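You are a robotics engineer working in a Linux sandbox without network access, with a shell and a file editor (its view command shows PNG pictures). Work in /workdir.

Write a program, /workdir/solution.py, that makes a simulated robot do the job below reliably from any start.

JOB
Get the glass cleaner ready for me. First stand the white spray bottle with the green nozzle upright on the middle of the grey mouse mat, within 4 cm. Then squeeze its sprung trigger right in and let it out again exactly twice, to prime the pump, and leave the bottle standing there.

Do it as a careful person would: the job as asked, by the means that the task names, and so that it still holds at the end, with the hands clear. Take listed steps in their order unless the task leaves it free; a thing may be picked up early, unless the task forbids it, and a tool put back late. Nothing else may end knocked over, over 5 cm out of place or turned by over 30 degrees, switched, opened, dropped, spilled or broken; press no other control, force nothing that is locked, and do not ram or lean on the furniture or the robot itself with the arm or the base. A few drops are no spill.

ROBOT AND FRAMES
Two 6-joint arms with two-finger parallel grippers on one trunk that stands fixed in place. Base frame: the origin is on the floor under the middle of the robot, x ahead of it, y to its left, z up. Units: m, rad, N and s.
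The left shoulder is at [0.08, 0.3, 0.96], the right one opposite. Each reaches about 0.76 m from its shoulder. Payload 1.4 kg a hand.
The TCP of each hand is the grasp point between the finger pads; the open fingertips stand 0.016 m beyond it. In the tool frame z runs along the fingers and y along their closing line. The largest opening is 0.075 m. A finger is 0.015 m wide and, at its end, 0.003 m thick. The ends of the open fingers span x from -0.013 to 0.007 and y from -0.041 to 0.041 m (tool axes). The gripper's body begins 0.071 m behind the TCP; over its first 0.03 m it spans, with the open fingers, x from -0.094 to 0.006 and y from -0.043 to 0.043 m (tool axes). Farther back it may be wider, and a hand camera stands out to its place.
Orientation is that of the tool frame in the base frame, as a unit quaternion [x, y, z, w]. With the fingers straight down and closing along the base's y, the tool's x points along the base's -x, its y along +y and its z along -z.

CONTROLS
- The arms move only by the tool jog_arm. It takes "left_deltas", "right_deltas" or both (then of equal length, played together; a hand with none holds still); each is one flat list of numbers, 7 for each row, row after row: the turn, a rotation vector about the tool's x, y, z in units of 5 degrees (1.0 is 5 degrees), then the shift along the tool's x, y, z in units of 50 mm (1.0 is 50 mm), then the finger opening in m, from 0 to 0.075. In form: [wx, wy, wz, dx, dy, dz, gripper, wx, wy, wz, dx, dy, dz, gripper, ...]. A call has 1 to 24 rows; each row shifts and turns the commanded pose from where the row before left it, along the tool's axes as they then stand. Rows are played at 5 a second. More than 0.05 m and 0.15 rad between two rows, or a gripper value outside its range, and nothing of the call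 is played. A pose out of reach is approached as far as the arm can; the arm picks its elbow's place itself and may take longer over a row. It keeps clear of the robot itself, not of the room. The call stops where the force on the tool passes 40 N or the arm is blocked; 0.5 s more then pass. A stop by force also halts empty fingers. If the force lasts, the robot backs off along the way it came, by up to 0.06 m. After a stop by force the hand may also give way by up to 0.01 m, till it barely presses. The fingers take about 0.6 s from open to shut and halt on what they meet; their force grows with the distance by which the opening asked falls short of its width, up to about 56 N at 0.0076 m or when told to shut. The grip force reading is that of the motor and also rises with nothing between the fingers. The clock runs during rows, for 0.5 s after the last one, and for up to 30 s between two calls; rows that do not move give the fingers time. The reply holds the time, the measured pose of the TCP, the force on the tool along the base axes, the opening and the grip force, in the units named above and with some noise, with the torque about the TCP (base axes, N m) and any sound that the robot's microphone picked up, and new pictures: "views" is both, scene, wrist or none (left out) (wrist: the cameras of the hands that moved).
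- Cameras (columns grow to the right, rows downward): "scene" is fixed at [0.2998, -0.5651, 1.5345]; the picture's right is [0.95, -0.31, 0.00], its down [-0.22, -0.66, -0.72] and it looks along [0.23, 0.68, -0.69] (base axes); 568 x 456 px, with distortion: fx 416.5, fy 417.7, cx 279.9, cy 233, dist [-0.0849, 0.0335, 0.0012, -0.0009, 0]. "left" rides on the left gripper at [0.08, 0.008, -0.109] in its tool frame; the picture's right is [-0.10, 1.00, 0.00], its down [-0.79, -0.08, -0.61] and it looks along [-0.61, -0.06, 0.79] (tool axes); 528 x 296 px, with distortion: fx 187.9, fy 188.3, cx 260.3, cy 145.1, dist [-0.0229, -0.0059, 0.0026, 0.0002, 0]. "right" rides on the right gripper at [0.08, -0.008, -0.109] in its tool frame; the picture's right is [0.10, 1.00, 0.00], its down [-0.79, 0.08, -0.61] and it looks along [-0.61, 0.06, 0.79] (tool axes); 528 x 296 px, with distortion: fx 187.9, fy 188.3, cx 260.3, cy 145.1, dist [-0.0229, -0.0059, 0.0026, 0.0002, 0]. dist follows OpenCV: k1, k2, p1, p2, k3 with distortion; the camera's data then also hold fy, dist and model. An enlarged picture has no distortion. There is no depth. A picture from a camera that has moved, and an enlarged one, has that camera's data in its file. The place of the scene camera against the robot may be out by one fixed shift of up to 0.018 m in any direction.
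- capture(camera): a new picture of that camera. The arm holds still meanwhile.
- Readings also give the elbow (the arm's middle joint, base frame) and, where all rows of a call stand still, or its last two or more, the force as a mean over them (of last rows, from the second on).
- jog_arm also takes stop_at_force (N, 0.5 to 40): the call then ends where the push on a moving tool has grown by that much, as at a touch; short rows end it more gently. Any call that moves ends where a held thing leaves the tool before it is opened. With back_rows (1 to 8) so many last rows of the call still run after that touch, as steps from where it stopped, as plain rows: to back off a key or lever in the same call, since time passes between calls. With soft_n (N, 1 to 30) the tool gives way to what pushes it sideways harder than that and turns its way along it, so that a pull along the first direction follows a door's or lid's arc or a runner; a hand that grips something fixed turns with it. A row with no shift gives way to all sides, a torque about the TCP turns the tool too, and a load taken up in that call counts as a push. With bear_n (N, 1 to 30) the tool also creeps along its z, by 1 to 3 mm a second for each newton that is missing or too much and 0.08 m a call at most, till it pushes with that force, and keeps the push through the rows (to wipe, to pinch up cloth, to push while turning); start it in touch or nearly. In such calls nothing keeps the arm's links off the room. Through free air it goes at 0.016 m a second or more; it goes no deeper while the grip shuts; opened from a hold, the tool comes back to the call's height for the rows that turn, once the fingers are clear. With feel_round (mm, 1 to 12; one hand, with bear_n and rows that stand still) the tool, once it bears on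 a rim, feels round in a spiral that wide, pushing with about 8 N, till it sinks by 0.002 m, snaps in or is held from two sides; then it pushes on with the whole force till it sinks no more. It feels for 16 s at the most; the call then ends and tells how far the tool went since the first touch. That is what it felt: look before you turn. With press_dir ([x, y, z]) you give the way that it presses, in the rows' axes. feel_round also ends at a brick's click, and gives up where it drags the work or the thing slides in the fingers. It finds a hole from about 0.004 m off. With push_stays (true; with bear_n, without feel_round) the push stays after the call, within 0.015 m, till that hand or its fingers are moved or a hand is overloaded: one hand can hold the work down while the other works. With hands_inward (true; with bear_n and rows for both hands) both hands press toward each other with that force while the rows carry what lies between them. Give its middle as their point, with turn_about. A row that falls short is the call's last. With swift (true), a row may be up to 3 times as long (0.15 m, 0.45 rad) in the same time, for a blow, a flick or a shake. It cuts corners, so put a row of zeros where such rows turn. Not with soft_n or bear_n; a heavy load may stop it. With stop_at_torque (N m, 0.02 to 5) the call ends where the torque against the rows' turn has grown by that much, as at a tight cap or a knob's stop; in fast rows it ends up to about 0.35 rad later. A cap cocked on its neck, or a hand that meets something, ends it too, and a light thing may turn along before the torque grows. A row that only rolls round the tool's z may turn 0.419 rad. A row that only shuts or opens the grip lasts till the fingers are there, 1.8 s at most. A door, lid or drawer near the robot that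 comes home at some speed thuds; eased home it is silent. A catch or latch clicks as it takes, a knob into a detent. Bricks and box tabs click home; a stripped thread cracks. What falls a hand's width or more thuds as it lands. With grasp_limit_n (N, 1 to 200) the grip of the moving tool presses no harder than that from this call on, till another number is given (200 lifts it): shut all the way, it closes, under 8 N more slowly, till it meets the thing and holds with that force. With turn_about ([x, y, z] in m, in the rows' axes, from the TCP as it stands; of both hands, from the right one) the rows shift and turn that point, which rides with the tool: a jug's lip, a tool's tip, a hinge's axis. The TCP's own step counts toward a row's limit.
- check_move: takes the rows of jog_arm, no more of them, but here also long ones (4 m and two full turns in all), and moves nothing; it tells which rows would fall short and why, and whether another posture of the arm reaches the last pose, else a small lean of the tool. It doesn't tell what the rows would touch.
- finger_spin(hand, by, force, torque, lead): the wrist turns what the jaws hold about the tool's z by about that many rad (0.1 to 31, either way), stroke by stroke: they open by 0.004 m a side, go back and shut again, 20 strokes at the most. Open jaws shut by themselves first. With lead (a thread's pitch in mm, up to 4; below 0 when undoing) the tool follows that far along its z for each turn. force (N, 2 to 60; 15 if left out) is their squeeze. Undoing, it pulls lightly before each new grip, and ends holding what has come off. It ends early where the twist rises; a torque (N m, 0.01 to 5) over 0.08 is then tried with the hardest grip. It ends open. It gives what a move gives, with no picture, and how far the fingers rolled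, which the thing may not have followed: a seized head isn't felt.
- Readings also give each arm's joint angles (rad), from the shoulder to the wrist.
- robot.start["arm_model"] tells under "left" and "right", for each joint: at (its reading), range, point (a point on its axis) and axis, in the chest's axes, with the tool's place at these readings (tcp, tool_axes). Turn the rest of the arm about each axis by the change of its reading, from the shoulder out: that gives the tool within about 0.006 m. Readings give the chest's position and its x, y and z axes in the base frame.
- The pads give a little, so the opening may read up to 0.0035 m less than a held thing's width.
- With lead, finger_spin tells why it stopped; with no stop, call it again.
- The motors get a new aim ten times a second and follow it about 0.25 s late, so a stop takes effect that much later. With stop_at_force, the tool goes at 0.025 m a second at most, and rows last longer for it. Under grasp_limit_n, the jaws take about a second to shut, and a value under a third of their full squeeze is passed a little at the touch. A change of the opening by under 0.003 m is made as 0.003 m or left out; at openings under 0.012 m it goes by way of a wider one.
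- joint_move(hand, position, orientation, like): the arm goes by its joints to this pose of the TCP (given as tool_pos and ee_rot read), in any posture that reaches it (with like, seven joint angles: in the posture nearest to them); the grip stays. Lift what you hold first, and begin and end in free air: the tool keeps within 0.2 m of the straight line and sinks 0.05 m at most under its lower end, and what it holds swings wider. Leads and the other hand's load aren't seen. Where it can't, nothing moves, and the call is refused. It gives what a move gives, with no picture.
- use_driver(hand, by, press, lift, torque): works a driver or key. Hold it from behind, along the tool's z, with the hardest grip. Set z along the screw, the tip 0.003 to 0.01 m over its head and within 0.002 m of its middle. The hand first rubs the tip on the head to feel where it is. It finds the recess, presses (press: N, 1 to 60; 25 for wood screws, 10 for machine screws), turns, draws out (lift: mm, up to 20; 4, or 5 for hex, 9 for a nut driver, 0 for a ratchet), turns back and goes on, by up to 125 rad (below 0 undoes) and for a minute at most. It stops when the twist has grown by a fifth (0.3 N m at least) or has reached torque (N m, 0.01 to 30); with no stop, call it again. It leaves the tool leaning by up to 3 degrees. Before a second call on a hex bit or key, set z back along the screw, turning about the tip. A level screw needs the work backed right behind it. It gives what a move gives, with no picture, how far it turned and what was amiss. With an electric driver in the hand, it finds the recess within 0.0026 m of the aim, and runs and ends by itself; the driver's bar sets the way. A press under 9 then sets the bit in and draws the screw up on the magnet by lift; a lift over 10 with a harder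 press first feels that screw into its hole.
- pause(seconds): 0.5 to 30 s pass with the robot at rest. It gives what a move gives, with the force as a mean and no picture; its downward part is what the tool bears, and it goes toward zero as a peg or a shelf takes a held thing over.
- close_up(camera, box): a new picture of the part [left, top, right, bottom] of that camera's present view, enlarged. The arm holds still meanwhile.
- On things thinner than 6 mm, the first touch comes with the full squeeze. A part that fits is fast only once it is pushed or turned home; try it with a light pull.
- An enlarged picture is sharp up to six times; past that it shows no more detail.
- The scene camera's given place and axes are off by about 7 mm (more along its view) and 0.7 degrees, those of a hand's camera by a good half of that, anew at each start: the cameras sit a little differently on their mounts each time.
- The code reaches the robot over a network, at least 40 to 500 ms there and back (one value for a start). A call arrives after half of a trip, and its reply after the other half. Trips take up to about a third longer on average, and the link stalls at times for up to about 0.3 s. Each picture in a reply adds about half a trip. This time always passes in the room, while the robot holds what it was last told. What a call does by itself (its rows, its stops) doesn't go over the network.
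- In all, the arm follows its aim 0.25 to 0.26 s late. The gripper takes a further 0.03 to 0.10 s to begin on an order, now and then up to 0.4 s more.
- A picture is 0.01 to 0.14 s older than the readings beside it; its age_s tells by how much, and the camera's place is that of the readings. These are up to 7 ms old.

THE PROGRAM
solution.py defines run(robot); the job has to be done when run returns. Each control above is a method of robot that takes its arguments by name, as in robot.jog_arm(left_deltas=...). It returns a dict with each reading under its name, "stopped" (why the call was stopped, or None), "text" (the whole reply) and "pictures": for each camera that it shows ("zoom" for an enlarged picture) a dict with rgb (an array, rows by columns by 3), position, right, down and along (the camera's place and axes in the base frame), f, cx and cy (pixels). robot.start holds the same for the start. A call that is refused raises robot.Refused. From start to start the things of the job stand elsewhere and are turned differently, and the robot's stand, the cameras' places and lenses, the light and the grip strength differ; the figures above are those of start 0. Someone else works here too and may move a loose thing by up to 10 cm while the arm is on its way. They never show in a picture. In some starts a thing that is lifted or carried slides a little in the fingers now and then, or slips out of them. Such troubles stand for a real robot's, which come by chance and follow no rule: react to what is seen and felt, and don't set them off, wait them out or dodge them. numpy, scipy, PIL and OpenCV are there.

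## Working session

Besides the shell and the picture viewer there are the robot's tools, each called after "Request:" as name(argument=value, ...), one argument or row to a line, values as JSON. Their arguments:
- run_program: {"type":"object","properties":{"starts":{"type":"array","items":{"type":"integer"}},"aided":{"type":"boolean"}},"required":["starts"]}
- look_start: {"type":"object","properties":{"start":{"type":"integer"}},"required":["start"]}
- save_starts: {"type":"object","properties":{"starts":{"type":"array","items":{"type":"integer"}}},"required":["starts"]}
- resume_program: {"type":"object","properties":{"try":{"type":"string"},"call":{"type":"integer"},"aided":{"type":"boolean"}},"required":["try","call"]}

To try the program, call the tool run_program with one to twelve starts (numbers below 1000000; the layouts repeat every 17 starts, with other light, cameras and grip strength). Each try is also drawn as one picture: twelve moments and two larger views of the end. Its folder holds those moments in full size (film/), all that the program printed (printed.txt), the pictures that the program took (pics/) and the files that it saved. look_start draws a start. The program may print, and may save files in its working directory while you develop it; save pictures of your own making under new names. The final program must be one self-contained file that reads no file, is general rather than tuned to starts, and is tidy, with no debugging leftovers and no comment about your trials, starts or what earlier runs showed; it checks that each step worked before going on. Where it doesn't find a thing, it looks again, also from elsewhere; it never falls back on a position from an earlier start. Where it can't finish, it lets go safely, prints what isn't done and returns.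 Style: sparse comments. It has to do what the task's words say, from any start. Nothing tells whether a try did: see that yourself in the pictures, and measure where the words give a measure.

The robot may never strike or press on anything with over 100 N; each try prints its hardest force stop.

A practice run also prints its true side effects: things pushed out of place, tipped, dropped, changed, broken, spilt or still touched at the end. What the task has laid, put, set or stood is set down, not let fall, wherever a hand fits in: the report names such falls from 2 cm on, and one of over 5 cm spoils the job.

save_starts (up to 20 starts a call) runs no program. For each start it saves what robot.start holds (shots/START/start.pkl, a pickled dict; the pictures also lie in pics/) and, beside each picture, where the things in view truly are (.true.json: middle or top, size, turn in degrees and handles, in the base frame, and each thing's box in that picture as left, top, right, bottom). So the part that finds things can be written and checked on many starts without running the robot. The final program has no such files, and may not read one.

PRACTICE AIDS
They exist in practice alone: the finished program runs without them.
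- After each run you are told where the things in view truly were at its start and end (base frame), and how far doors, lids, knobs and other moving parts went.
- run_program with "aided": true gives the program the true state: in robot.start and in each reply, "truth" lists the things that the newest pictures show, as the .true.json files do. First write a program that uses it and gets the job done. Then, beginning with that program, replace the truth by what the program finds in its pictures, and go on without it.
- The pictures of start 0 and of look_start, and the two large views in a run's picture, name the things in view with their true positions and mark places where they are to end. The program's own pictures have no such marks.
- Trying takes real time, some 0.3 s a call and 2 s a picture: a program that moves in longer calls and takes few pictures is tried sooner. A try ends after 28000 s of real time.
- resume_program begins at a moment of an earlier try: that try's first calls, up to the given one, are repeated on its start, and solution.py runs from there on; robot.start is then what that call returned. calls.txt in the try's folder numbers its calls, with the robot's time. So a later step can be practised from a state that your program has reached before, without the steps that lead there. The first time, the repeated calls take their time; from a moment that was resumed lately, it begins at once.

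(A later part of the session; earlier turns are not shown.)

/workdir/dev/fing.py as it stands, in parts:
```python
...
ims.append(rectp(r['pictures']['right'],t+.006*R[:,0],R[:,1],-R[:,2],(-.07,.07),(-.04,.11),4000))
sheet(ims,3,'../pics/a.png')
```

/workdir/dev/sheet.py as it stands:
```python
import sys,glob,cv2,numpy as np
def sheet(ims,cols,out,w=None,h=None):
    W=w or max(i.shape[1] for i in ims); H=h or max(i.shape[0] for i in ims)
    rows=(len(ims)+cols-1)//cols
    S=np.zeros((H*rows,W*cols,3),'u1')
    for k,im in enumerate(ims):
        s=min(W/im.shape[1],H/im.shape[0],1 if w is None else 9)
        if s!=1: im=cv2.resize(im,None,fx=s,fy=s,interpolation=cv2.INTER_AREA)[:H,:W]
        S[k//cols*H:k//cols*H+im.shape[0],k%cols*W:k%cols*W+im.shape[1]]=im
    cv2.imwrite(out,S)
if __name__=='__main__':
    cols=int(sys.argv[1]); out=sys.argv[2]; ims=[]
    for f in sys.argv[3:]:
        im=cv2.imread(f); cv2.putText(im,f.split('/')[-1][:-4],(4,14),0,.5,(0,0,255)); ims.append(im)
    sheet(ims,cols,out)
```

Request:
run_program(
  starts=[0,3,4,5,6,8,9,10,11,14,15,16],
  aided=true,
)

```text
start 0: the program crashed; ended at 15 s after 7 calls; force stops 0; side effects: none; picture: runs/005_start0/film.png
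truly, at the start (base frame, m): spray bottle middle [0.736, 0.059, 0.935], turned 117.0 degrees; mouse mat middle [0.511, 0.288, 0.802], turned -109.0 degrees; spray bottle trigger middle [0.753, 0.026, 1.025], turned to -0.0 degrees (shut 0.0, open 20.0); yellow order book cover middle [0.651, 0.251, 0.63], turned to -0.0 degrees (shut 0.0, open 185.0); mobile phone middle [0.75, 0.258, 0.805], turned -115.0 degrees; yellow order book middle [0.647, 0.25, 0.625], turned -6.0 degrees; dial middle [0.78, 0.49, 0.848], turned to 0.0 degrees (shut 0.0, open 355.0); timer middle [0.78, 0.49, 0.817], turned -100.0 degrees
truly, at the end (base frame, m): spray bottle middle [0.736, 0.059, 0.935], turned 117.0 degrees; mouse mat middle [0.511, 0.288, 0.802], turned -109.0 degrees; spray bottle trigger middle [0.753, 0.026, 1.025], turned to -0.0 degrees (shut 0.0, open 20.0); dial middle [0.78, 0.49, 0.848], turned to 0.0 degrees (shut 0.0, open 355.0); timer middle [0.78, 0.49, 0.817], turned -100.0 degrees; mobile phone middle [0.75, 0.258, 0.805], turned -115.0 degrees
truly, parts that move: spray bottle trigger turns from 0 (shut) to 20 (open) degrees: -0 at the start, -0 to -0 on the way, -0 at the end; yellow order book cover turns from 0 (shut) to 185 (open) degrees: -0 at the start, -0 to -0 on the way, -0 at the end; dial turns from 0 (shut) to 355 (open) degrees: 0 at the start, 0 to 0 on the way, 0 at the end
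park t 5.6 err [ 1.2 -1.  -2.5 -0.3  0.8 -0.4] F [ 5.7  0.8 -0.8] w 0.075 0.1
[-0.433 -0.312  0.     2.695 -0.796  1.567 -0.002]
park t 12.0 err [ 2.6 -0.7 -1.9  0.3  0.4  0.3] F [ 3.1 -2.3  1. ] w 0.075 0.0
[-0.784 -0.302  0.     2.691 -0.808  1.566  0.   ]
Traceback (most recent call last):
  File "solution.py", line 110, in run
    if first: a.swing(T); first=False
              ~~~~~~~^^^
  File "solution.py", line 72, in swing
    s.play([s.kin.fk(q0 + (q1 - q0) * t)[0] for t in np.linspace(0, 1, n + 1)])
    ~~~~~~^^^^^^^^^^^^^^^^^^^^^^^^^^^^^^^^^^^^^^^^^^^^^^^^^^^^^^^^^^^^^^^^^^^^^
  File "solution.py", line 66, in play
    s.r = s.robot.jog_arm(**{s.side + '_deltas': [float(v) for r in rows[i:i + 24] for v in r]}, **kw)
          ~~~~~~~~~~~~~~~^^^^^^^^^^^^^^^^^^^^^^^^^^^^^^^^^^^^^^^^^^^^^^^^^^^^^^^^^^^^^^^^^^^^^^^^^^^^^
Refused: row 15 steps farther than a row can; nothing moved

start 3: the program ran to its end; ended at 46 s after 23 calls; force stops 0; side effects: none; picture: runs/005_start3/film.png
truly, at the start (base frame, m): spray bottle middle [0.692, -0.116, 0.935], turned -150.0 degrees; mouse mat middle [0.498, 0.096, 0.802], turned 105.0 degrees; spray bottle trigger middle [0.724, -0.097, 1.025], turned to -0.0 degrees (shut 0.0, open 20.0); dial middle [0.78, 0.34, 0.848], turned to 0.0 degrees (shut 0.0, open 355.0); timer middle [0.78, 0.34, 0.817], turned -100.0 degrees; mobile phone middle [0.75, 0.108, 0.805], turned -115.0 degrees; yellow order book cover middle [0.651, 0.101, 0.63], turned to -0.0 degrees (shut 0.0, open 185.0); yellow order book middle [0.647, 0.1, 0.625], turned -6.0 degrees
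truly, at the end (base frame, m): spray bottle middle [0.692, -0.116, 0.935], turned -150.0 degrees; mouse mat middle [0.498, 0.096, 0.802], turned 105.0 degrees; spray bottle trigger middle [0.724, -0.097, 1.025], turned to -0.0 degrees (shut 0.0, open 20.0); keyboard middle [0.65, 0.665, 0.813], turned -88.0 degrees
truly, parts that move: spray bottle trigger turns from 0 (shut) to 20 (open) degrees: -0 at the start, -0 to -0 on the way, -0 at the end; dial turns from 0 (shut) to 355 (open) degrees: 0 at the start, 0 to 0 on the way, 0 at the end; yellow order book cover turns from 0 (shut) to 185 (open) degrees: -0 at the start, -0 to -0 on the way, -0 at the end; red hardback notebook cover turns from 0 (shut) to 185 (open) degrees: -0 at the start, -0 to -0 on the way, -0 at the end; maroon notebook cover turns from 0 (shut) to 180 (open) degrees: 0 at the start, 0 to 0 on the way, 0 at the end; lilac notebook cover turns from 0 (shut) to 180 (open) degrees: 0 at the start, 0 to 0 on the way, 0 at the end; tablet cover turns from 0 (shut) to 180 (open) degrees: -0 at the start, -0 to -0 on the way, -0 at the end; white notebook cover turns from 0 (shut) to 180 (open) degrees: 0 at the start, 0 to 0 on the way, 0 at the end
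park t 5.6 err [ 2.2 -1.5 -1.4  0.   0.3 -0.1] F [4.5 0.4 0.2] w 0.0749 0.1
[-0.428 -0.305  0.     2.698 -0.82   1.576 -0.002]
park t 11.8 err [ 0.6  0.6 -1.7  0.1  0.5  0.2] F [ 2.1 -3.2  1. ] w 0.0749 0.1
[-0.784 -0.314  0.     2.7   -0.806  1.569 -0.003]
go t 18.4 err [ 1.5  0.7  0.  -0.2 -0.4  0.3] F [-3.  -0.1  1.6] w 0.0749 0.1
go t 22.5 err [ 0.5 -0.4  0.3  0.  -0.3  0.1] F [-2.9 -1.5  0.8] w 0.0749 0.0
go t 28.1 err [-0.4  2.  -4.3 -0.   0.5  0.4] F [-4.6  0.   0.9] w 0.0749 0.1
go t 36.9 err [-0.5  1.2  1.7 -0.  -0.2  0. ] F [-3.6  3.2  1.1] w 0.0749 0.0
go t 40.7 err [ 0.6 -1.2 -1.1  0.2 -0.1 -0.2] F [-0.2  1.1  0.8] w 0.0749 0.0

start 4: the program ran to its end; ended at 37 s after 23 calls; force stops 0; side effects: none; picture: runs/005_start4/film.png
truly, at the start (base frame, m): spray bottle middle [0.627, -0.145, 0.935], turned 104.0 degrees; mouse mat middle [0.541, 0.181, 0.802], turned 24.0 degrees; spray bottle trigger middle [0.635, -0.181, 1.025], turned to -0.0 degrees (shut 0.0, open 20.0); dial middle [0.83, 0.29, 0.848], turned to 0.0 degrees (shut 0.0, open 355.0); timer middle [0.83, 0.29, 0.817], turned -100.0 degrees; keyboard middle [0.7, 0.615, 0.813], turned -88.0 degrees
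truly, at the end (base frame, m): spray bottle middle [0.627, -0.145, 0.935], turned 104.0 degrees; mouse mat middle [0.541, 0.181, 0.802], turned 24.0 degrees; spray bottle trigger middle [0.635, -0.181, 1.025], turned to -0.0 degrees (shut 0.0, open 20.0); keyboard middle [0.7, 0.615, 0.813], turned -88.0 degrees
truly, parts that move: spray bottle trigger turns from 0 (shut) to 20 (open) degrees: -0 at the start, -0 to -0 on the way, -0 at the end; dial turns from 0 (shut) to 355 (open) degrees: 0 at the start, 0 to 0 on the way, 0 at the end; phone side button slides from 0 (shut) to 1 (open) mm: -0 at the start, -0 to -0 on the way, -0 at the end; yellow order book cover turns from 0 (shut) to 185 (open) degrees: -0 at the start, -0 to -0 on the way, -0 at the end; red hardback notebook cover turns from 0 (shut) to 185 (open) degrees: -0 at the start, -0 to -0 on the way, -0 at the end; maroon notebook cover turns from 0 (shut) to 180 (open) degrees: 0 at the start, 0 to 0 on the way, 0 at the end; lilac notebook cover turns from 0 (shut) to 180 (open) degrees: 0 at the start, 0 to 0 on the way, 0 at the end; white notebook cover turns from 0 (shut) to 180 (open) degrees: 0 at the start, 0 to 0 on the way, 0 at the end
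park t 5.5 err [ 1.1 -0.7  0.  -0.1  0.5 -0.3] F [ 1.7 -0.5  2.9] w 0.075 0.1
[-0.435 -0.316  0.     2.691 -0.796  1.567 -0.002]
park t 11.0 err [ 1.4 -0.3 -0.8  0.2  0.7  0.2] F [ 4.1 -1.2 -0.5] w 0.075 0.0
[-0.782 -0.312  0.     2.691 -0.796  1.573 -0.005]
go t 15.4 err [ 0.5 -0.4  3.   0.  -0.7 -0.1] F [-1.5 -1.4 -0.8] w 0.075 0.0
go t 18.4 err [ 0.6 -0.2  1.2 -0.2  0.3 -0.3] F [-3.8 -3.5  0.4] w 0.075 0.1
go t 23.0 err [ 0.9 -0.4 -2.   0.   0.1 -0. ] F [-2.8  1.2  1.4] w 0.075 0.0
go t 30.0 err [-1.2 -0.3  1.9 -0.3 -0.3  0. ] F [-2.7  2.6  1.3] w 0.075 0.1
go t 32.7 err [ 1.2 -0.6  2.1 -0.  -0.1  0.2] F [ 0.5 -1.   0.9] w 0.075 0.1

start 5: the program ran to its end; ended at 43 s after 23 calls; force stops 0; side effects: none; picture: runs/005_start5/film.png
truly, at the start (base frame, m): spray bottle middle [0.692, -0.049, 0.935], turned 144.0 degrees; mouse mat middle [0.491, 0.174, 0.802], turned -107.0 degrees; spray bottle trigger middle [0.722, -0.071, 1.025], turned to -0.0 degrees (shut 0.0, open 20.0); mobile phone middle [0.75, 0.158, 0.805], turned -115.0 degrees; yellow order book cover middle [0.651, 0.151, 0.63], turned to -0.0 degrees (shut 0.0, open 185.0); yellow order book middle [0.647, 0.15, 0.625], turned -6.0 degrees; dial middle [0.78, 0.39, 0.848], turned to 0.0 degrees (shut 0.0, open 355.0); timer middle [0.78, 0.39, 0.817], turned -100.0 degrees
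truly, at the end (base frame, m): spray bottle middle [0.692, -0.049, 0.935], turned 144.0 degrees; mouse mat middle [0.491, 0.174, 0.802], turned -107.0 degrees; spray bottle trigger middle [0.722, -0.071, 1.025], turned to -0.0 degrees (shut 0.0, open 20.0); dial middle [0.78, 0.39, 0.848], turned to 0.0 degrees (shut 0.0, open 355.0); keyboard middle [0.65, 0.715, 0.813], turned -88.0 degrees; timer middle [0.78, 0.39, 0.817], turned -100.0 degrees
truly, parts that move: spray bottle trigger turns from 0 (shut) to 20 (open) degrees: -0 at the start, -0 to -0 on the way, -0 at the end; yellow order book cover turns from 0 (shut) to 185 (open) degrees: -0 at the start, -0 to -0 on the way, -0 at the end; dial turns from 0 (shut) to 355 (open) degrees: 0 at the start, 0 to 0 on the way, 0 at the end; phone side button slides from 0 (shut) to 1 (open) mm: -0 at the start, -0 to -0 on the way, -0 at the end; red hardback notebook cover turns from 0 (shut) to 185 (open) degrees: -0 at the start, -0 to -0 on the way, -0 at the end; lilac notebook cover turns from 0 (shut) to 180 (open) degrees: 0 at the start, 0 to 0 on the way, 0 at the end; white notebook cover turns from 0 (shut) to 180 (open) degrees: 0 at the start, 0 to 0 on the way, 0 at the end; maroon notebook cover turns from 0 (shut) to 180 (open) degrees: 0 at the start, 0 to 0 on the way, 0 at the end
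park t 5.5 err [ 2.3 -0.3 -0.8  0.   0.6 -0. ] F [3.8 0.7 0.9] w 0.0751 0.1
[-0.429 -0.309  0.     2.69  -0.801  1.576 -0.005]
park t 11.5 err [ 2.2  2.1 -2.9  0.7  0.4  0.6] F [ 4.7 -2.4 -0.5] w 0.0751 0.0
[-0.782 -0.314  0.     2.698 -0.801  1.562  0.003]
go t 17.7 err [ 1.9 -0.8  0.4 -0.2 -0.3 -0.1] F [-4.4 -1.2 -0.2] w 0.0751 0.1
go t 21.6 err [ 0.7  1.1 -1.9 -0.3  0.4 -0.2] F [-3.  -3.1  2.1] w 0.0751 0.0
go t 26.8 err [ 0.3  0.5 -0.8  0.  -0.1  0.1] F [-10.5   0.    0.7] w 0.0751 0.1
go t 35.2 err [ 1.2  1.1 -0.8  0.   0.   0.2] F [-3.3  1.3 -0.3] w 0.0751 0.0
go t 38.7 err [-0.4  0.1  0.5  0.1 -0.1  0.3] F [-3.1  3.7  0.9] w 0.0751 0.2

start 6: the program ran to its end; ended at 43 s after 24 calls; force stops 0; side effects: none; picture: runs/005_start6/film.png
truly, at the start (base frame, m): spray bottle middle [0.752, -0.185, 0.935], turned -86.0 degrees; mouse mat middle [0.444, -0.043, 0.802], turned 92.0 degrees; spray bottle trigger middle [0.75, -0.148, 1.025], turned to -0.0 degrees (shut 0.0, open 20.0); dial middle [0.73, 0.24, 0.848], turned to 0.0 degrees (shut 0.0, open 355.0); keyboard middle [0.6, 0.565, 0.813], turned -88.0 degrees; timer middle [0.73, 0.24, 0.817], turned -100.0 degrees; mobile phone middle [0.7, 0.008, 0.805], turned -115.0 degrees; top drawer middle [0.701, -0.406, 0.595], slid to 0.0 (shut 0.0, open 0.3); yellow order book cover middle [0.601, 0.001, 0.63], turned to -0.0 degrees (shut 0.0, open 185.0); yellow order book middle [0.597, 0.0, 0.625], turned -6.0 degrees; red hardback notebook middle [0.84, -0.328, 0.864], turned 0.0 degrees; plastic folder middle [0.842, -0.303, 0.851], turned 0.0 degrees; lilac notebook middle [0.841, -0.349, 0.85], turned -1.0 degrees; maroon notebook middle [0.844, -0.311, 0.849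], turned 0.0 degrees; red hardback notebook cover middle [0.843, -0.334, 0.865], turned to -0.0 degrees (shut 0.0, open 185.0)
truly, at the end (base frame, m): spray bottle middle [0.752, -0.185, 0.935], turned -86.0 degrees; mouse mat middle [0.444, -0.043, 0.802], turned 92.0 degrees; spray bottle trigger middle [0.75, -0.148, 1.025], turned to -0.0 degrees (shut 0.0, open 20.0); keyboard middle [0.6, 0.565, 0.813], turned -88.0 degrees; mug middle [0.735, 0.62, 0.847], turned 110.0 degrees; dial middle [0.73, 0.24, 0.848], turned to 0.0 degrees (shut 0.0, open 355.0); timer middle [0.73, 0.24, 0.817], turned -100.0 degrees; computer middle [0.85, 0.392, 1.013], turned -90.0 degrees
truly, parts that move: spray bottle trigger turns from 0 (shut) to 20 (open) degrees: -0 at the start, -0 to -0 on the way, -0 at the end; dial turns from 0 (shut) to 355 (open) degrees: 0 at the start, 0 to 0 on the way, 0 at the end; top drawer slides from 0 (shut) to 300 (open) mm: 0 at the start, 0 to 0 on the way, 0 at the end; yellow order book cover turns from 0 (shut) to 185 (open) degrees: -0 at the start, -0 to -0 on the way, -0 at the end; red hardback notebook cover turns from 0 (shut) to 185 (open) degrees: -0 at the start, -0 to 0.2 on the way, 0.2 at the end; lilac notebook cover turns from 0 (shut) to 180 (open) degrees: 0 at the start, 0 to 0.1 on the way, 0.1 at the end; white notebook cover turns from 0 (shut) to 180 (open) degrees: 0 at the start, 0 to 0 on the way, 0 at the end; tablet cover turns from 0 (shut) to 180 (open) degrees: -0 at the start, -0 to -0 on the way, -0 at the end
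park t 5.4 err [ 1.9 -0.4 -1.9 -0.1  0.4 -0. ] F [ 3.7  1.  -0.5] w 0.075 0.1
[-0.433 -0.305  0.     2.697 -0.813  1.573  0.   ]
park t 11.1 err [ 2.4 -0.5 -1.6  0.1  0.5 -0. ] F [ 2.4 -3.5 -0.5] w 0.075 0.0
[-0.778 -0.305  0.     2.691 -0.808  1.576 -0.003]
go t 15.5 err [-0.   0.6  0.6 -0.   0.  -0.1] F [-5.8 -1.7  1.2] w 0.075 0.1
go t 18.7 err [ 1.2  0.9  1.7 -0.1 -0.3  0.2] F [-2.8 -0.9  2.1] w 0.075 0.0
go t 23.3 err [-0.4  0.3 -2.3 -0.2  0.3 -0.1] F [-5.2  0.9  0.1] w 0.075 0.1
go t 32.4 err [-0.4 -1.6 -1.   0.1  0.1 -0.1] F [-5.7  3.9 -1.7] w 0.075 0.1
go t 35.4 err [  0.2   0.2 -14.3   1.2   1.    0.2] F [ 1.  -0.6 -0.2] w 0.075 0.1

start 8: the program ran to its end; ended at 39 s after 23 calls; force stops 0; side effects: none; picture: runs/005_start8/film.png
truly, at the start (base frame, m): spray bottle middle [0.692, -0.104, 0.935], turned -112.0 degrees; mouse mat middle [0.519, 0.229, 0.802], turned -109.0 degrees; spray bottle trigger middle [0.706, -0.07, 1.025], turned to -0.0 degrees (shut 0.0, open 20.0); dial middle [0.78, 0.34, 0.848], turned to 0.0 degrees (shut 0.0, open 355.0); timer middle [0.78, 0.34, 0.817], turned -100.0 degrees; mobile phone middle [0.75, 0.108, 0.805], turned -115.0 degrees; yellow order book cover middle [0.651, 0.101, 0.63], turned to -0.0 degrees (shut 0.0, open 185.0); yellow order book middle [0.647, 0.1, 0.625], turned -6.0 degrees
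truly, at the end (base frame, m): spray bottle middle [0.692, -0.104, 0.935], turned -112.0 degrees; mouse mat middle [0.519, 0.229, 0.802], turned -109.0 degrees; spray bottle trigger middle [0.706, -0.07, 1.025], turned to -0.0 degrees (shut 0.0, open 20.0); keyboard middle [0.65, 0.665, 0.813], turned -88.0 degrees; dial middle [0.78, 0.34, 0.848], turned to 0.0 degrees (shut 0.0, open 355.0); timer middle [0.78, 0.34, 0.817], turned -100.0 degrees
truly, parts that move: spray bottle trigger turns from 0 (shut) to 20 (open) degrees: -0 at the start, -0 to -0 on the way, -0 at the end; dial turns from 0 (shut) to 355 (open) degrees: 0 at the start, 0 to 0 on the way, 0 at the end; yellow order book cover turns from 0 (shut) to 185 (open) degrees: -0 at the start, -0 to -0 on the way, -0 at the end; phone side button slides from 0 (shut) to 1 (open) mm: -0 at the start, -0 to -0 on the way, -0 at the end; red hardback notebook cover turns from 0 (shut) to 185 (open) degrees: -0 at the start, -0 to -0 on the way, -0 at the end; lilac notebook cover turns from 0 (shut) to 180 (open) degrees: 0 at the start, 0 to 0 on the way, 0 at the end; white notebook cover turns from 0 (shut) to 180 (open) degrees: 0 at the start, 0 to 0 on the way, 0 at the end; maroon notebook cover turns from 0 (shut) to 180 (open) degrees: 0 at the start, 0 to 0 on the way, 0 at the end
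park t 5.4 err [ 2.4 -0.7 -2.8 -0.6  0.7 -0.4] F [3.3 1.4 0.7] w 0.075 0.0
[-0.436 -0.305  0.     2.691 -0.801  1.564  0.005]
park t 11.0 err [ 2.3 -1.3 -0.4  0.2  0.8  0.3] F [ 4.5 -1.8 -2.8] w 0.075 0.0
[-0.785 -0.309  0.     2.684 -0.792  1.566 -0.009]
go t 15.8 err [-1.   1.7 -0.2  0.1 -0.1  0.3] F [-3.  -1.1  1.5] w 0.075 0.0
go t 19.0 err [ 0.7 -1.1 -1.2 -0.2  0.  -0.2] F [-3.8 -2.2  2. ] w 0.075 0.1
go t 23.6 err [ 0.6 -0.6 -1.2 -0.   0.1  0.1] F [-4.5 -0.2  1.1] w 0.075 0.1
go t 31.4 err [ 0.3 -0.3  0.9  0.2 -0.4 -0.2] F [-5.   2.9  0.7] w 0.075 0.1
go t 34.5 err [ 1.3 -0.2  1.6 -0.2  0.2 -0. ] F [-2.6  3.3  2. ] w 0.075 0.2

start 9: the program ran to its end; ended at 42 s after 23 calls; force stops 0; side effects: none; picture: runs/005_start9/film.png
truly, at the start (base frame, m): spray bottle middle [0.654, -0.14, 0.935], turned 75.0 degrees; mouse mat middle [0.54, 0.141, 0.802], turned -88.0 degrees; spray bottle trigger middle [0.645, -0.176, 1.025], turned to -0.0 degrees (shut 0.0, open 20.0); dial middle [0.78, 0.29, 0.848], turned to 0.0 degrees (shut 0.0, open 355.0); timer middle [0.78, 0.29, 0.817], turned -100.0 degrees; keyboard middle [0.65, 0.615, 0.813], turned -88.0 degrees; mobile phone middle [0.75, 0.058, 0.805], turned -115.0 degrees; yellow order book cover middle [0.651, 0.051, 0.63], turned to -0.0 degrees (shut 0.0, open 185.0); yellow order book middle [0.647, 0.05, 0.625], turned -6.0 degrees
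truly, at the end (base frame, m): spray bottle middle [0.654, -0.14, 0.935], turned 75.0 degrees; mouse mat middle [0.54, 0.141, 0.802], turned -88.0 degrees; spray bottle trigger middle [0.645, -0.176, 1.025], turned to -0.0 degrees (shut 0.0, open 20.0); keyboard middle [0.65, 0.615, 0.813], turned -88.0 degrees; dial middle [0.78, 0.29, 0.848], turned to 0.0 degrees (shut 0.0, open 355.0); timer middle [0.78, 0.29, 0.817], turned -100.0 degrees
truly, parts that move: spray bottle trigger turns from 0 (shut) to 20 (open) degrees: -0 at the start, -0 to -0 on the way, -0 at the end; dial turns from 0 (shut) to 355 (open) degrees: 0 at the start, 0 to 0 on the way, 0 at the end; yellow order book cover turns from 0 (shut) to 185 (open) degrees: -0 at the start, -0 to -0 on the way, -0 at the end; phone side button slides from 0 (shut) to 1 (open) mm: -0 at the start, -0 to -0 on the way, -0 at the end; red hardback notebook cover turns from 0 (shut) to 185 (open) degrees: -0 at the start, -0 to -0 on the way, -0 at the end; maroon notebook cover turns from 0 (shut) to 180 (open) degrees: 0 at the start, 0 to 0 on the way, 0 at the end; lilac notebook cover turns from 0 (shut) to 180 (open) degrees: 0 at the start, 0 to 0 on the way, 0 at the end; tablet cover turns from 0 (shut) to 180 (open) degrees: -0 at the start, -0 to -0 on the way, -0 at the end
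park t 5.5 err [ 1.3 -2.1 -1.7 -0.3  0.7 -0.2] F [4.7 1.4 0. ] w 0.075 0.1
[-0.426 -0.316  0.     2.695 -0.798  1.578  0.   ]
park t 11.4 err [ 1.3  0.4 -1.   0.4  0.5  0.3] F [ 3.1 -0.9 -0.7] w 0.075 0.0
[-0.782 -0.318  0.     2.691 -0.791  1.569 -0.003]
go t 17.2 err [ 1.2 -1.   1.  -0.  -0.5 -0.1] F [-3.7 -1.9  0. ] w 0.075 0.0
go t 20.9 err [ 0.5  1.1 -1.8 -0.4  0.1 -0.1] F [-3.8 -2.   1.3] w 0.075 0.0
go t 25.9 err [ 0.1  0.9 -2.6 -0.1  0.3  0.1] F [-5.1  0.4  1.5] w 0.075 0.1
go t 33.8 err [ 0.2 -0.5  1.  -0.1 -0.4 -0.3] F [-4.2  3.4  2.1] w 0.075 0.0
go t 37.1 err [ 1.3 -3.3  4.1 -0.4 -0.5 -0.2] F [-2.8  2.7  2.4] w 0.075 0.0

start 10: the program ran to its end; ended at 44 s after 23 calls; force stops 0; side effects: none; picture: runs/005_start10/film.png
truly, at the start (base frame, m): spray bottle middle [0.677, -0.077, 0.935], turned -103.0 degrees; mouse mat middle [0.554, 0.207, 0.802], turned 90.0 degrees; spray bottle trigger middle [0.685, -0.041, 1.025], turned to -0.0 degrees (shut 0.0, open 20.0); yellow order book cover middle [0.701, 0.151, 0.63], turned to -0.0 degrees (shut 0.0, open 185.0); yellow order book middle [0.697, 0.15, 0.625], turned -6.0 degrees; mobile phone middle [0.8, 0.158, 0.805], turned -115.0 degrees; dial middle [0.83, 0.39, 0.848], turned to 0.0 degrees (shut 0.0, open 355.0); timer middle [0.83, 0.39, 0.817], turned -100.0 degrees
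truly, at the end (base frame, m): spray bottle middle [0.677, -0.077, 0.935], turned -103.0 degrees; mouse mat middle [0.554, 0.207, 0.802], turned 90.0 degrees; spray bottle trigger middle [0.685, -0.041, 1.025], turned to -0.0 degrees (shut 0.0, open 20.0); keyboard middle [0.7, 0.715, 0.813], turned -88.0 degrees
truly, parts that move: spray bottle trigger turns from 0 (shut) to 20 (open) degrees: -0 at the start, -0 to -0 on the way, -0 at the end; yellow order book cover turns from 0 (shut) to 185 (open) degrees: -0 at the start, -0 to -0 on the way, -0 at the end; dial turns from 0 (shut) to 355 (open) degrees: 0 at the start, 0 to 0 on the way, 0 at the end; red hardback notebook cover turns from 0 (shut) to 185 (open) degrees: -0 at the start, -0 to -0 on the way, -0 at the end; maroon notebook cover turns from 0 (shut) to 180 (open) degrees: 0 at the start, 0 to 0 on the way, 0 at the end; lilac notebook cover turns from 0 (shut) to 180 (open) degrees: 0 at the start, 0 to 0 on the way, 0 at the end; white notebook cover turns from 0 (shut) to 180 (open) degrees: 0 at the start, 0 to 0 on the way, 0 at the end; tablet cover turns from 0 (shut) to 180 (open) degrees: -0 at the start, -0 to -0 on the way, -0 at the end
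park t 5.5 err [ 1.3  1.4 -0.2 -0.3  0.7 -0.2] F [3.  1.  0.9] w 0.0751 0.0
[-0.442 -0.314  0.     2.684 -0.785  1.56   0.   ]
park t 11.8 err [ 2.1  0.8 -0.4  0.3  0.1  0.2] F [1.8 0.8 3.1] w 0.0751 0.2
[-0.78  -0.312  0.     2.697 -0.808  1.571  0.003]
go t 18.2 err [ 1.6  0.7  0.5 -0.  -0.3 -0. ] F [-2.7 -1.5 -0.7] w 0.0751 0.1
go t 22.2 err [ 0.7 -0.3  0.8  0.   0.  -0.2] F [-7.2 -5.7  0.1] w 0.0751 0.2
go t 27.5 err [-0.4  0.5  0.6 -0.4 -0.1  0. ] F [-5.9  0.   0.8] w 0.0751 0.0
go t 36.1 err [ 0.6  0.2 -0.6  0.  -0.6  0.1] F [-3.9  3.5 -0.6] w 0.0751 0.1
go t 39.7 err [-1.2 -2.2 -1.1  0.3  0.2 -0.2] F [-4.6  5.2  1.6] w 0.0751 0.1

start 11: the program ran to its end; ended at 40 s after 23 calls; force stops 0; side effects: none; picture: runs/005_start11/film.png
truly, at the start (base frame, m): spray bottle middle [0.729, -0.046, 0.935], turned 89.0 degrees; mouse mat middle [0.58, 0.17, 0.802], turned -90.0 degrees; spray bottle trigger middle [0.728, -0.082, 1.025], turned to -0.0 degrees (shut 0.0, open 20.0); yellow order book cover middle [0.701, 0.151, 0.63], turned to -0.0 degrees (shut 0.0, open 185.0); yellow order book middle [0.697, 0.15, 0.625], turned -6.0 degrees; mobile phone middle [0.8, 0.158, 0.805], turned -115.0 degrees; dial middle [0.83, 0.39, 0.848], turned to 0.0 degrees (shut 0.0, open 355.0); timer middle [0.83, 0.39, 0.817], turned -100.0 degrees
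truly, at the end (base frame, m): spray bottle middle [0.729, -0.046, 0.935], turned 89.0 degrees; mouse mat middle [0.58, 0.17, 0.802], turned -90.0 degrees; spray bottle trigger middle [0.728, -0.082, 1.025], turned to -0.0 degrees (shut 0.0, open 20.0); keyboard middle [0.7, 0.715, 0.813], turned -88.0 degrees; dial middle [0.83, 0.39, 0.848], turned to 0.0 degrees (shut 0.0, open 355.0)
truly, parts that move: spray bottle trigger turns from 0 (shut) to 20 (open) degrees: -0 at the start, -0 to -0 on the way, -0 at the end; yellow order book cover turns from 0 (shut) to 185 (open) degrees: -0 at the start, -0 to -0 on the way, -0 at the end; dial turns from 0 (shut) to 355 (open) degrees: 0 at the start, 0 to 0 on the way, 0 at the end; phone side button slides from 0 (shut) to 1 (open) mm: -0 at the start, -0 to -0 on the way, -0 at the end; red hardback notebook cover turns from 0 (shut) to 185 (open) degrees: -0 at the start, -0 to -0 on the way, -0 at the end; lilac notebook cover turns from 0 (shut) to 180 (open) degrees: 0 at the start, 0 to 0 on the way, 0 at the end; white notebook cover turns from 0 (shut) to 180 (open) degrees: 0 at the start, 0 to 0 on the way, 0 at the end; maroon notebook cover turns from 0 (shut) to 180 (open) degrees: 0 at the start, 0 to 0 on the way, 0 at the end
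park t 5.4 err [ 1.7 -0.8 -3.1 -0.2  0.7 -0.4] F [ 3.7  0.4 -2.7] w 0.0749 0.1
[-0.435 -0.307  0.     2.695 -0.805  1.566  0.   ]
park t 11.1 err [ 1.2 -0.7 -1.8 -0.1  0.6  0.1] F [ 5.2 -1.5  1.5] w 0.0749 0.0
[-0.784 -0.307  0.     2.697 -0.812  1.569 -0.007]
go t 16.2 err [-0.1  0.8  0.2 -0.   0.   0. ] F [-3.7 -1.9 -0.9] w 0.0749 0.0
go t 19.5 err [ 1.1  0.   3.1  0.   0.  -0.1] F [1.4 0.7 2. ] w 0.0749 0.1
go t 24.4 err [-1.3  0.6 -3.4 -0.2  0.3  0.1] F [-6.9 -0.4  0.1] w 0.0749 0.0
go t 32.8 err [ 0.8  0.7  0.8  0.1 -0.1  0.3] F [-4.9  3.2  0.1] w 0.0749 0.1
go t 35.7 err [ 0.7 -0.5  0.9 -0.  -0.2  0.2] F [-8.5  7.6  1.2] w 0.0749 0.1

start 14: the program ran to its end; ended at 50 s after 23 calls; force stops 0; side effects: none; picture: runs/005_start14/film.png
truly, at the start (base frame, m): spray bottle middle [0.752, -0.033, 0.935], turned -131.0 degrees; mouse mat middle [0.519, 0.232, 0.802], turned 79.0 degrees; spray bottle trigger middle [0.776, -0.005, 1.025], turned to -0.0 degrees (shut 0.0, open 20.0); mobile phone middle [0.75, 0.158, 0.805], turned -115.0 degrees; yellow order book cover middle [0.651, 0.151, 0.63], turned to -0.0 degrees (shut 0.0, open 185.0); yellow order book middle [0.647, 0.15, 0.625], turned -6.0 degrees; dial middle [0.78, 0.39, 0.848], turned to 0.0 degrees (shut 0.0, open 355.0); timer middle [0.78, 0.39, 0.817], turned -100.0 degrees
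truly, at the end (base frame, m): spray bottle middle [0.752, -0.033, 0.935], turned -131.0 degrees; mouse mat middle [0.519, 0.232, 0.802], turned 79.0 degrees; spray bottle trigger middle [0.776, -0.005, 1.025], turned to -0.0 degrees (shut 0.0, open 20.0); keyboard middle [0.65, 0.715, 0.813], turned -88.0 degrees
truly, parts that move: spray bottle trigger turns from 0 (shut) to 20 (open) degrees: -0 at the start, -0 to -0 on the way, -0 at the end; yellow order book cover turns from 0 (shut) to 185 (open) degrees: -0 at the start, -0 to -0 on the way, -0 at the end; dial turns from 0 (shut) to 355 (open) degrees: 0 at the start, 0 to 0 on the way, 0 at the end; red hardback notebook cover turns from 0 (shut) to 185 (open) degrees: -0 at the start, -0 to -0 on the way, -0 at the end; maroon notebook cover turns from 0 (shut) to 180 (open) degrees: 0 at the start, 0 to 0 on the way, 0 at the end; lilac notebook cover turns from 0 (shut) to 180 (open) degrees: 0 at the start, 0 to 0 on the way, 0 at the end; white notebook cover turns from 0 (shut) to 180 (open) degrees: 0 at the start, 0 to 0 on the way, 0 at the end; tablet cover turns from 0 (shut) to 180 (open) degrees: -0 at the start, -0 to -0 on the way, -0 at the end
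park t 5.6 err [ 0.  -1.4 -3.  -0.1  0.5  0.2] F [ 3.6  0.4 -0.2] w 0.075 0.0
[-0.429 -0.316  0.     2.704 -0.808  1.58  -0.002]
park t 12.3 err [ 3.9  1.  -3.3  0.4  0.4  0.7] F [ 0.4 -1.8  1.8] w 0.075 0.0
[-0.778 -0.302  0.     2.697 -0.815  1.566  0.   ]
go t 19.6 err [-0.1 -1.4 -1.  -0.2  0.1 -0.1] F [-3.3 -2.4  1.2] w 0.075 0.1
go t 24.2 err [-0.1  1.2 -3.6 -0.2  0.3  0.2] F [-11.1  -7.8  -0.1] w 0.075 0.1
go t 30.1 err [-0.2  0.4 -0.8 -0.   0.  -0.3] F [-7.3 -0.6 -0.3] w 0.075 0.0
go t 40.8 err [-0.6 -0.8  0.9  0.1 -0.1 -0.3] F [-4.4  1.9  1.7] w 0.075 0.1
go t 44.9 err [ 2.5 -0.9  5.5 -0.2 -0.5 -0.1] F [ 0.7 -0.3  2.5] w 0.075 0.0

start 15: the program ran to its end; ended at 43 s after 23 calls; force stops 0; side effects: none; picture: runs/005_start15/film.png
truly, at the start (base frame, m): spray bottle middle [0.742, -0.036, 0.935], turned -105.0 degrees; mouse mat middle [0.547, 0.118, 0.802], turned -98.0 degrees; spray bottle trigger middle [0.751, 0.0, 1.025], turned to -0.0 degrees (shut 0.0, open 20.0); yellow order book cover middle [0.701, 0.151, 0.63], turned to -0.0 degrees (shut 0.0, open 185.0); yellow order book middle [0.697, 0.15, 0.625], turned -6.0 degrees; mobile phone middle [0.8, 0.158, 0.805], turned -115.0 degrees; dial middle [0.83, 0.39, 0.848], turned to 0.0 degrees (shut 0.0, open 355.0); timer middle [0.83, 0.39, 0.817], turned -100.0 degrees
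truly, at the end (base frame, m): spray bottle middle [0.742, -0.036, 0.935], turned -105.0 degrees; mouse mat middle [0.547, 0.118, 0.802], turned -98.0 degrees; spray bottle trigger middle [0.751, 0.0, 1.025], turned to -0.0 degrees (shut 0.0, open 20.0); keyboard middle [0.7, 0.715, 0.813], turned -88.0 degrees
truly, parts that move: spray bottle trigger turns from 0 (shut) to 20 (open) degrees: -0 at the start, -0 to -0 on the way, -0 at the end; yellow order book cover turns from 0 (shut) to 185 (open) degrees: -0 at the start, -0 to -0 on the way, -0 at the end; dial turns from 0 (shut) to 355 (open) degrees: 0 at the start, 0 to 0 on the way, 0 at the end; phone side button slides from 0 (shut) to 1 (open) mm: -0 at the start, -0 to -0 on the way, -0 at the end; red hardback notebook cover turns from 0 (shut) to 185 (open) degrees: -0 at the start, -0 to -0 on the way, -0 at the end; lilac notebook cover turns from 0 (shut) to 180 (open) degrees: 0 at the start, 0 to 0 on the way, 0 at the end; white notebook cover turns from 0 (shut) to 180 (open) degrees: 0 at the start, 0 to 0 on the way, 0 at the end; red diary cover turns from 0 (shut) to 185 (open) degrees: -0 at the start, -0 to -0 on the way, -0 at the end
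park t 5.5 err [ 2.2 -1.8 -0.9 -0.1  0.3 -0.6] F [5.  1.6 0.3] w 0.075 0.1
[-0.433 -0.311  0.     2.695 -0.808  1.566  0.   ]
park t 11.5 err [ 1.8 -0.2 -2.1  0.3  0.5  0.5] F [ 3.1 -2.3  1.2] w 0.075 0.1
[-0.785 -0.307  0.     2.695 -0.806  1.562 -0.002]
go t 17.2 err [ 0.4  1.1  1.1 -0.2 -0.2  0.5] F [-6.8 -4.1  0.7] w 0.075 0.0
go t 20.9 err [ 0.4  0.4  0.6  0.   0.2 -0.1] F [-4.1 -2.9  0. ] w 0.075 0.1
go t 25.9 err [ 0.4  0.5 -1.1 -0.2  0.   0.2] F [-9.3 -1.4  0. ] w 0.075 0.1
go t 35.1 err [ 0.8  2.1 -2.5  0.2  0.   0.3] F [-3.5  2.   2.5] w 0.075 0.1
go t 38.5 err [-0.1 -1.8 -1.6  0.2  0.2 -0.2] F [-6.3  4.2  0.3] w 0.075 0.0

start 16: the program ran to its end; ended at 44 s after 23 calls; force stops 0; side effects: none; picture: runs/005_start16/film.png
truly, at the start (base frame, m): spray bottle middle [0.691, -0.103, 0.935], turned 164.0 degrees; mouse mat middle [0.498, 0.167, 0.802], turned -120.0 degrees; spray bottle trigger middle [0.727, -0.113, 1.025], turned to -0.0 degrees (shut 0.0, open 20.0); dial middle [0.78, 0.34, 0.848], turned to 0.0 degrees (shut 0.0, open 355.0); timer middle [0.78, 0.34, 0.817], turned -100.0 degrees; mobile phone middle [0.75, 0.108, 0.805], turned -115.0 degrees; yellow order book cover middle [0.651, 0.101, 0.63], turned to -0.0 degrees (shut 0.0, open 185.0); yellow order book middle [0.647, 0.1, 0.625], turned -6.0 degrees
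truly, at the end (base frame, m): spray bottle middle [0.691, -0.103, 0.935], turned 164.0 degrees; mouse mat middle [0.498, 0.167, 0.802], turned -120.0 degrees; spray bottle trigger middle [0.727, -0.113, 1.025], turned to -0.0 degrees (shut 0.0, open 20.0); keyboard middle [0.65, 0.665, 0.813], turned -88.0 degrees; dial middle [0.78, 0.34, 0.848], turned to 0.0 degrees (shut 0.0, open 355.0); timer middle [0.78, 0.34, 0.817], turned -100.0 degrees
truly, parts that move: spray bottle trigger turns from 0 (shut) to 20 (open) degrees: -0 at the start, -0 to -0 on the way, -0 at the end; dial turns from 0 (shut) to 355 (open) degrees: 0 at the start, 0 to 0 on the way, 0 at the end; yellow order book cover turns from 0 (shut) to 185 (open) degrees: -0 at the start, -0 to -0 on the way, -0 at the end; phone side button slides from 0 (shut) to 1 (open) mm: -0 at the start, -0 to -0 on the way, -0 at the end; red hardback notebook cover turns from 0 (shut) to 185 (open) degrees: -0 at the start, -0 to -0 on the way, -0 at the end; lilac notebook cover turns from 0 (shut) to 180 (open) degrees: 0 at the start, 0 to 0 on the way, 0 at the end; white notebook cover turns from 0 (shut) to 180 (open) degrees: 0 at the start, 0 to 0 on the way, 0 at the end; maroon notebook cover turns from 0 (shut) to 180 (open) degrees: 0 at the start, 0 to 0 on the way, 0 at the end
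park t 5.6 err [ 2.  -0.3 -2.6 -0.   0.4 -0.1] F [2.8 1.3 0.2] w 0.075 0.1
[-0.433 -0.305  0.     2.695 -0.812  1.571 -0.003]
park t 11.8 err [ 2.1  0.2 -2.1  0.5  0.4  0.5] F [ 4.5 -2.4 -0.3] w 0.075 0.1
[-0.785 -0.309  0.     2.693 -0.801  1.562  0.002]
go t 18.1 err [ 0.6  0.1  2.2 -0.1 -0.3  0.2] F [-5.  -1.9  0. ] w 0.075 0.1
go t 22.1 err [ 1.1  0.   0.3 -0.   0.3  0.1] F [-2.2 -1.2  1.2] w 0.075 0.1
go t 27.5 err [ 0.5 -0.2 -1.2 -0.1  0.   0.3] F [-6.3  0.1  0.7] w 0.075 0.0
go t 36.1 err [-0.2 -0.6 -0.1  0.3  0.   0. ] F [-6.7  4.9  1.2] w 0.075 0.1
go t 39.6 err [ 0.8 -0.1  0.9  0.   0.   0.2] F [-4.5  5.4  0.5] w 0.075 0.0
```

Request:
save_starts(
  starts=[17,18,19,20,21,22,23,24,25,26,27,28,29,30,31,32,33,34,35,36],
)

```text
shots/17: start.pkl, pics/000_scene.true.json, pics/000_right.true.json, pics/000_left.true.json
shots/18: start.pkl, pics/000_scene.true.json, pics/000_right.true.json, pics/000_left.true.json
shots/19: start.pkl, pics/000_scene.true.json, pics/000_right.true.json, pics/000_left.true.json
shots/20: start.pkl, pics/000_scene.true.json, pics/000_right.true.json, pics/000_left.true.json
shots/21: start.pkl, pics/000_scene.true.json, pics/000_right.true.json, pics/000_left.true.json
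shots/22: start.pkl, pics/000_scene.true.json, pics/000_right.true.json, pics/000_left.true.json
shots/23: start.pkl, pics/000_scene.true.json, pics/000_right.true.json, pics/000_left.true.json
shots/24: start.pkl, pics/000_scene.true.json, pics/000_right.true.json, pics/000_left.true.json
shots/25: start.pkl, pics/000_scene.true.json, pics/000_right.true.json, pics/000_left.true.json
shots/26: start.pkl, pics/000_scene.true.json, pics/000_right.true.json, pics/000_left.true.json
shots/27: start.pkl, pics/000_scene.true.json, pics/000_right.true.json, pics/000_left.true.json
shots/28: start.pkl, pics/000_scene.true.json, pics/000_right.true.json, pics/000_left.true.json
shots/29: start.pkl, pics/000_scene.true.json, pics/000_right.true.json, pics/000_left.true.json
shots/30: start.pkl, pics/000_scene.true.json, pics/000_right.true.json, pics/000_left.true.json
shots/31: start.pkl, pics/000_scene.true.json, pics/000_right.true.json, pics/000_left.true.json
shots/32: start.pkl, pics/000_scene.true.json, pics/000_right.true.json, pics/000_left.true.json
shots/33: start.pkl, pics/000_scene.true.json, pics/000_right.true.json, pics/000_left.true.json
shots/34: start.pkl, pics/000_scene.true.json, pics/000_right.true.json, pics/000_left.true.json
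shots/35: start.pkl, pics/000_scene.true.json, pics/000_right.true.json, pics/000_left.true.json
shots/36: start.pkl, pics/000_scene.true.json, pics/000_right.true.json, pics/000_left.true.json
```

Request:
save_starts(
  starts=[37,38,39,40,41,42,43,44,45,46,47,48,49,50,51,52,53,54,55,56],
)

```text
shots/37: start.pkl, pics/000_scene.true.json, pics/000_right.true.json, pics/000_left.true.json
shots/38: start.pkl, pics/000_scene.true.json, pics/000_right.true.json, pics/000_left.true.json
shots/39: start.pkl, pics/000_scene.true.json, pics/000_right.true.json, pics/000_left.true.json
shots/40: start.pkl, pics/000_scene.true.json, pics/000_right.true.json, pics/000_left.true.json
shots/41: start.pkl, pics/000_scene.true.json, pics/000_right.true.json, pics/000_left.true.json
shots/42: start.pkl, pics/000_scene.true.json, pics/000_right.true.json, pics/000_left.true.json
shots/43: start.pkl, pics/000_scene.true.json, pics/000_right.true.json, pics/000_left.true.json
shots/44: start.pkl, pics/000_scene.true.json, pics/000_right.true.json, pics/000_left.true.json
shots/45: start.pkl, pics/000_scene.true.json, pics/000_right.true.json, pics/000_left.true.json
shots/46: start.pkl, pics/000_scene.true.json, pics/000_right.true.json, pics/000_left.true.json
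shots/47: start.pkl, pics/000_scene.true.json, pics/000_right.true.json, pics/000_left.true.json
shots/48: start.pkl, pics/000_scene.true.json, pics/000_right.true.json, pics/000_left.true.json
shots/49: start.pkl, pics/000_scene.true.json, pics/000_right.true.json, pics/000_left.true.json
shots/50: start.pkl, pics/000_scene.true.json, pics/000_right.true.json, pics/000_left.true.json
shots/51: start.pkl, pics/000_scene.true.json, pics/000_right.true.json, pics/000_left.true.json
shots/52: start.pkl, pics/000_scene.true.json, pics/000_right.true.json, pics/000_left.true.json
shots/53: start.pkl, pics/000_scene.true.json, pics/000_right.true.json, pics/000_left.true.json
shots/54: start.pkl, pics/000_scene.true.json, pics/000_right.true.json, pics/000_left.true.json
shots/55: start.pkl, pics/000_scene.true.json, pics/000_right.true.json, pics/000_left.true.json
shots/56: start.pkl, pics/000_scene.true.json, pics/000_right.true.json, pics/000_left.true.json
```

```bash
ls /workdir/runs
```

```text
002_start1
002_start3
003_start1
003_start13
004_start1
005_start0
005_start10
005_start11
005_start14
005_start15
005_start16
005_start3
005_start4
005_start5
005_start6
005_start8
005_start9
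```

```bash
cd /workdir/dev; python3 - <<'EOF'
from kin import *
from sheet import sheet
import glob
near=[];fing=[];sc=[]
for f in sorted(glob.glob('../runs/005_*/log.pkl')):
    d=pickle.load(open(f,'rb'))
    for e in d['log']:
        im=e['pic']['rgb'][...,::-1].copy(); cv2.putText(im,f.split('/')[2][9:],(4,24),0,.9,(0,0,255),2)
        {'near':near,'fing':fing,'scene':sc,'scenez':[]}[e['tag']].append(im)
sheet(near[:40],5,'../pics/a.png',340,191); sheet(fing,5,'../pics/b.png',340,191); sheet(sc,4,'../pics/c.png',426,342)
EOF
```

```text
(no output)
```

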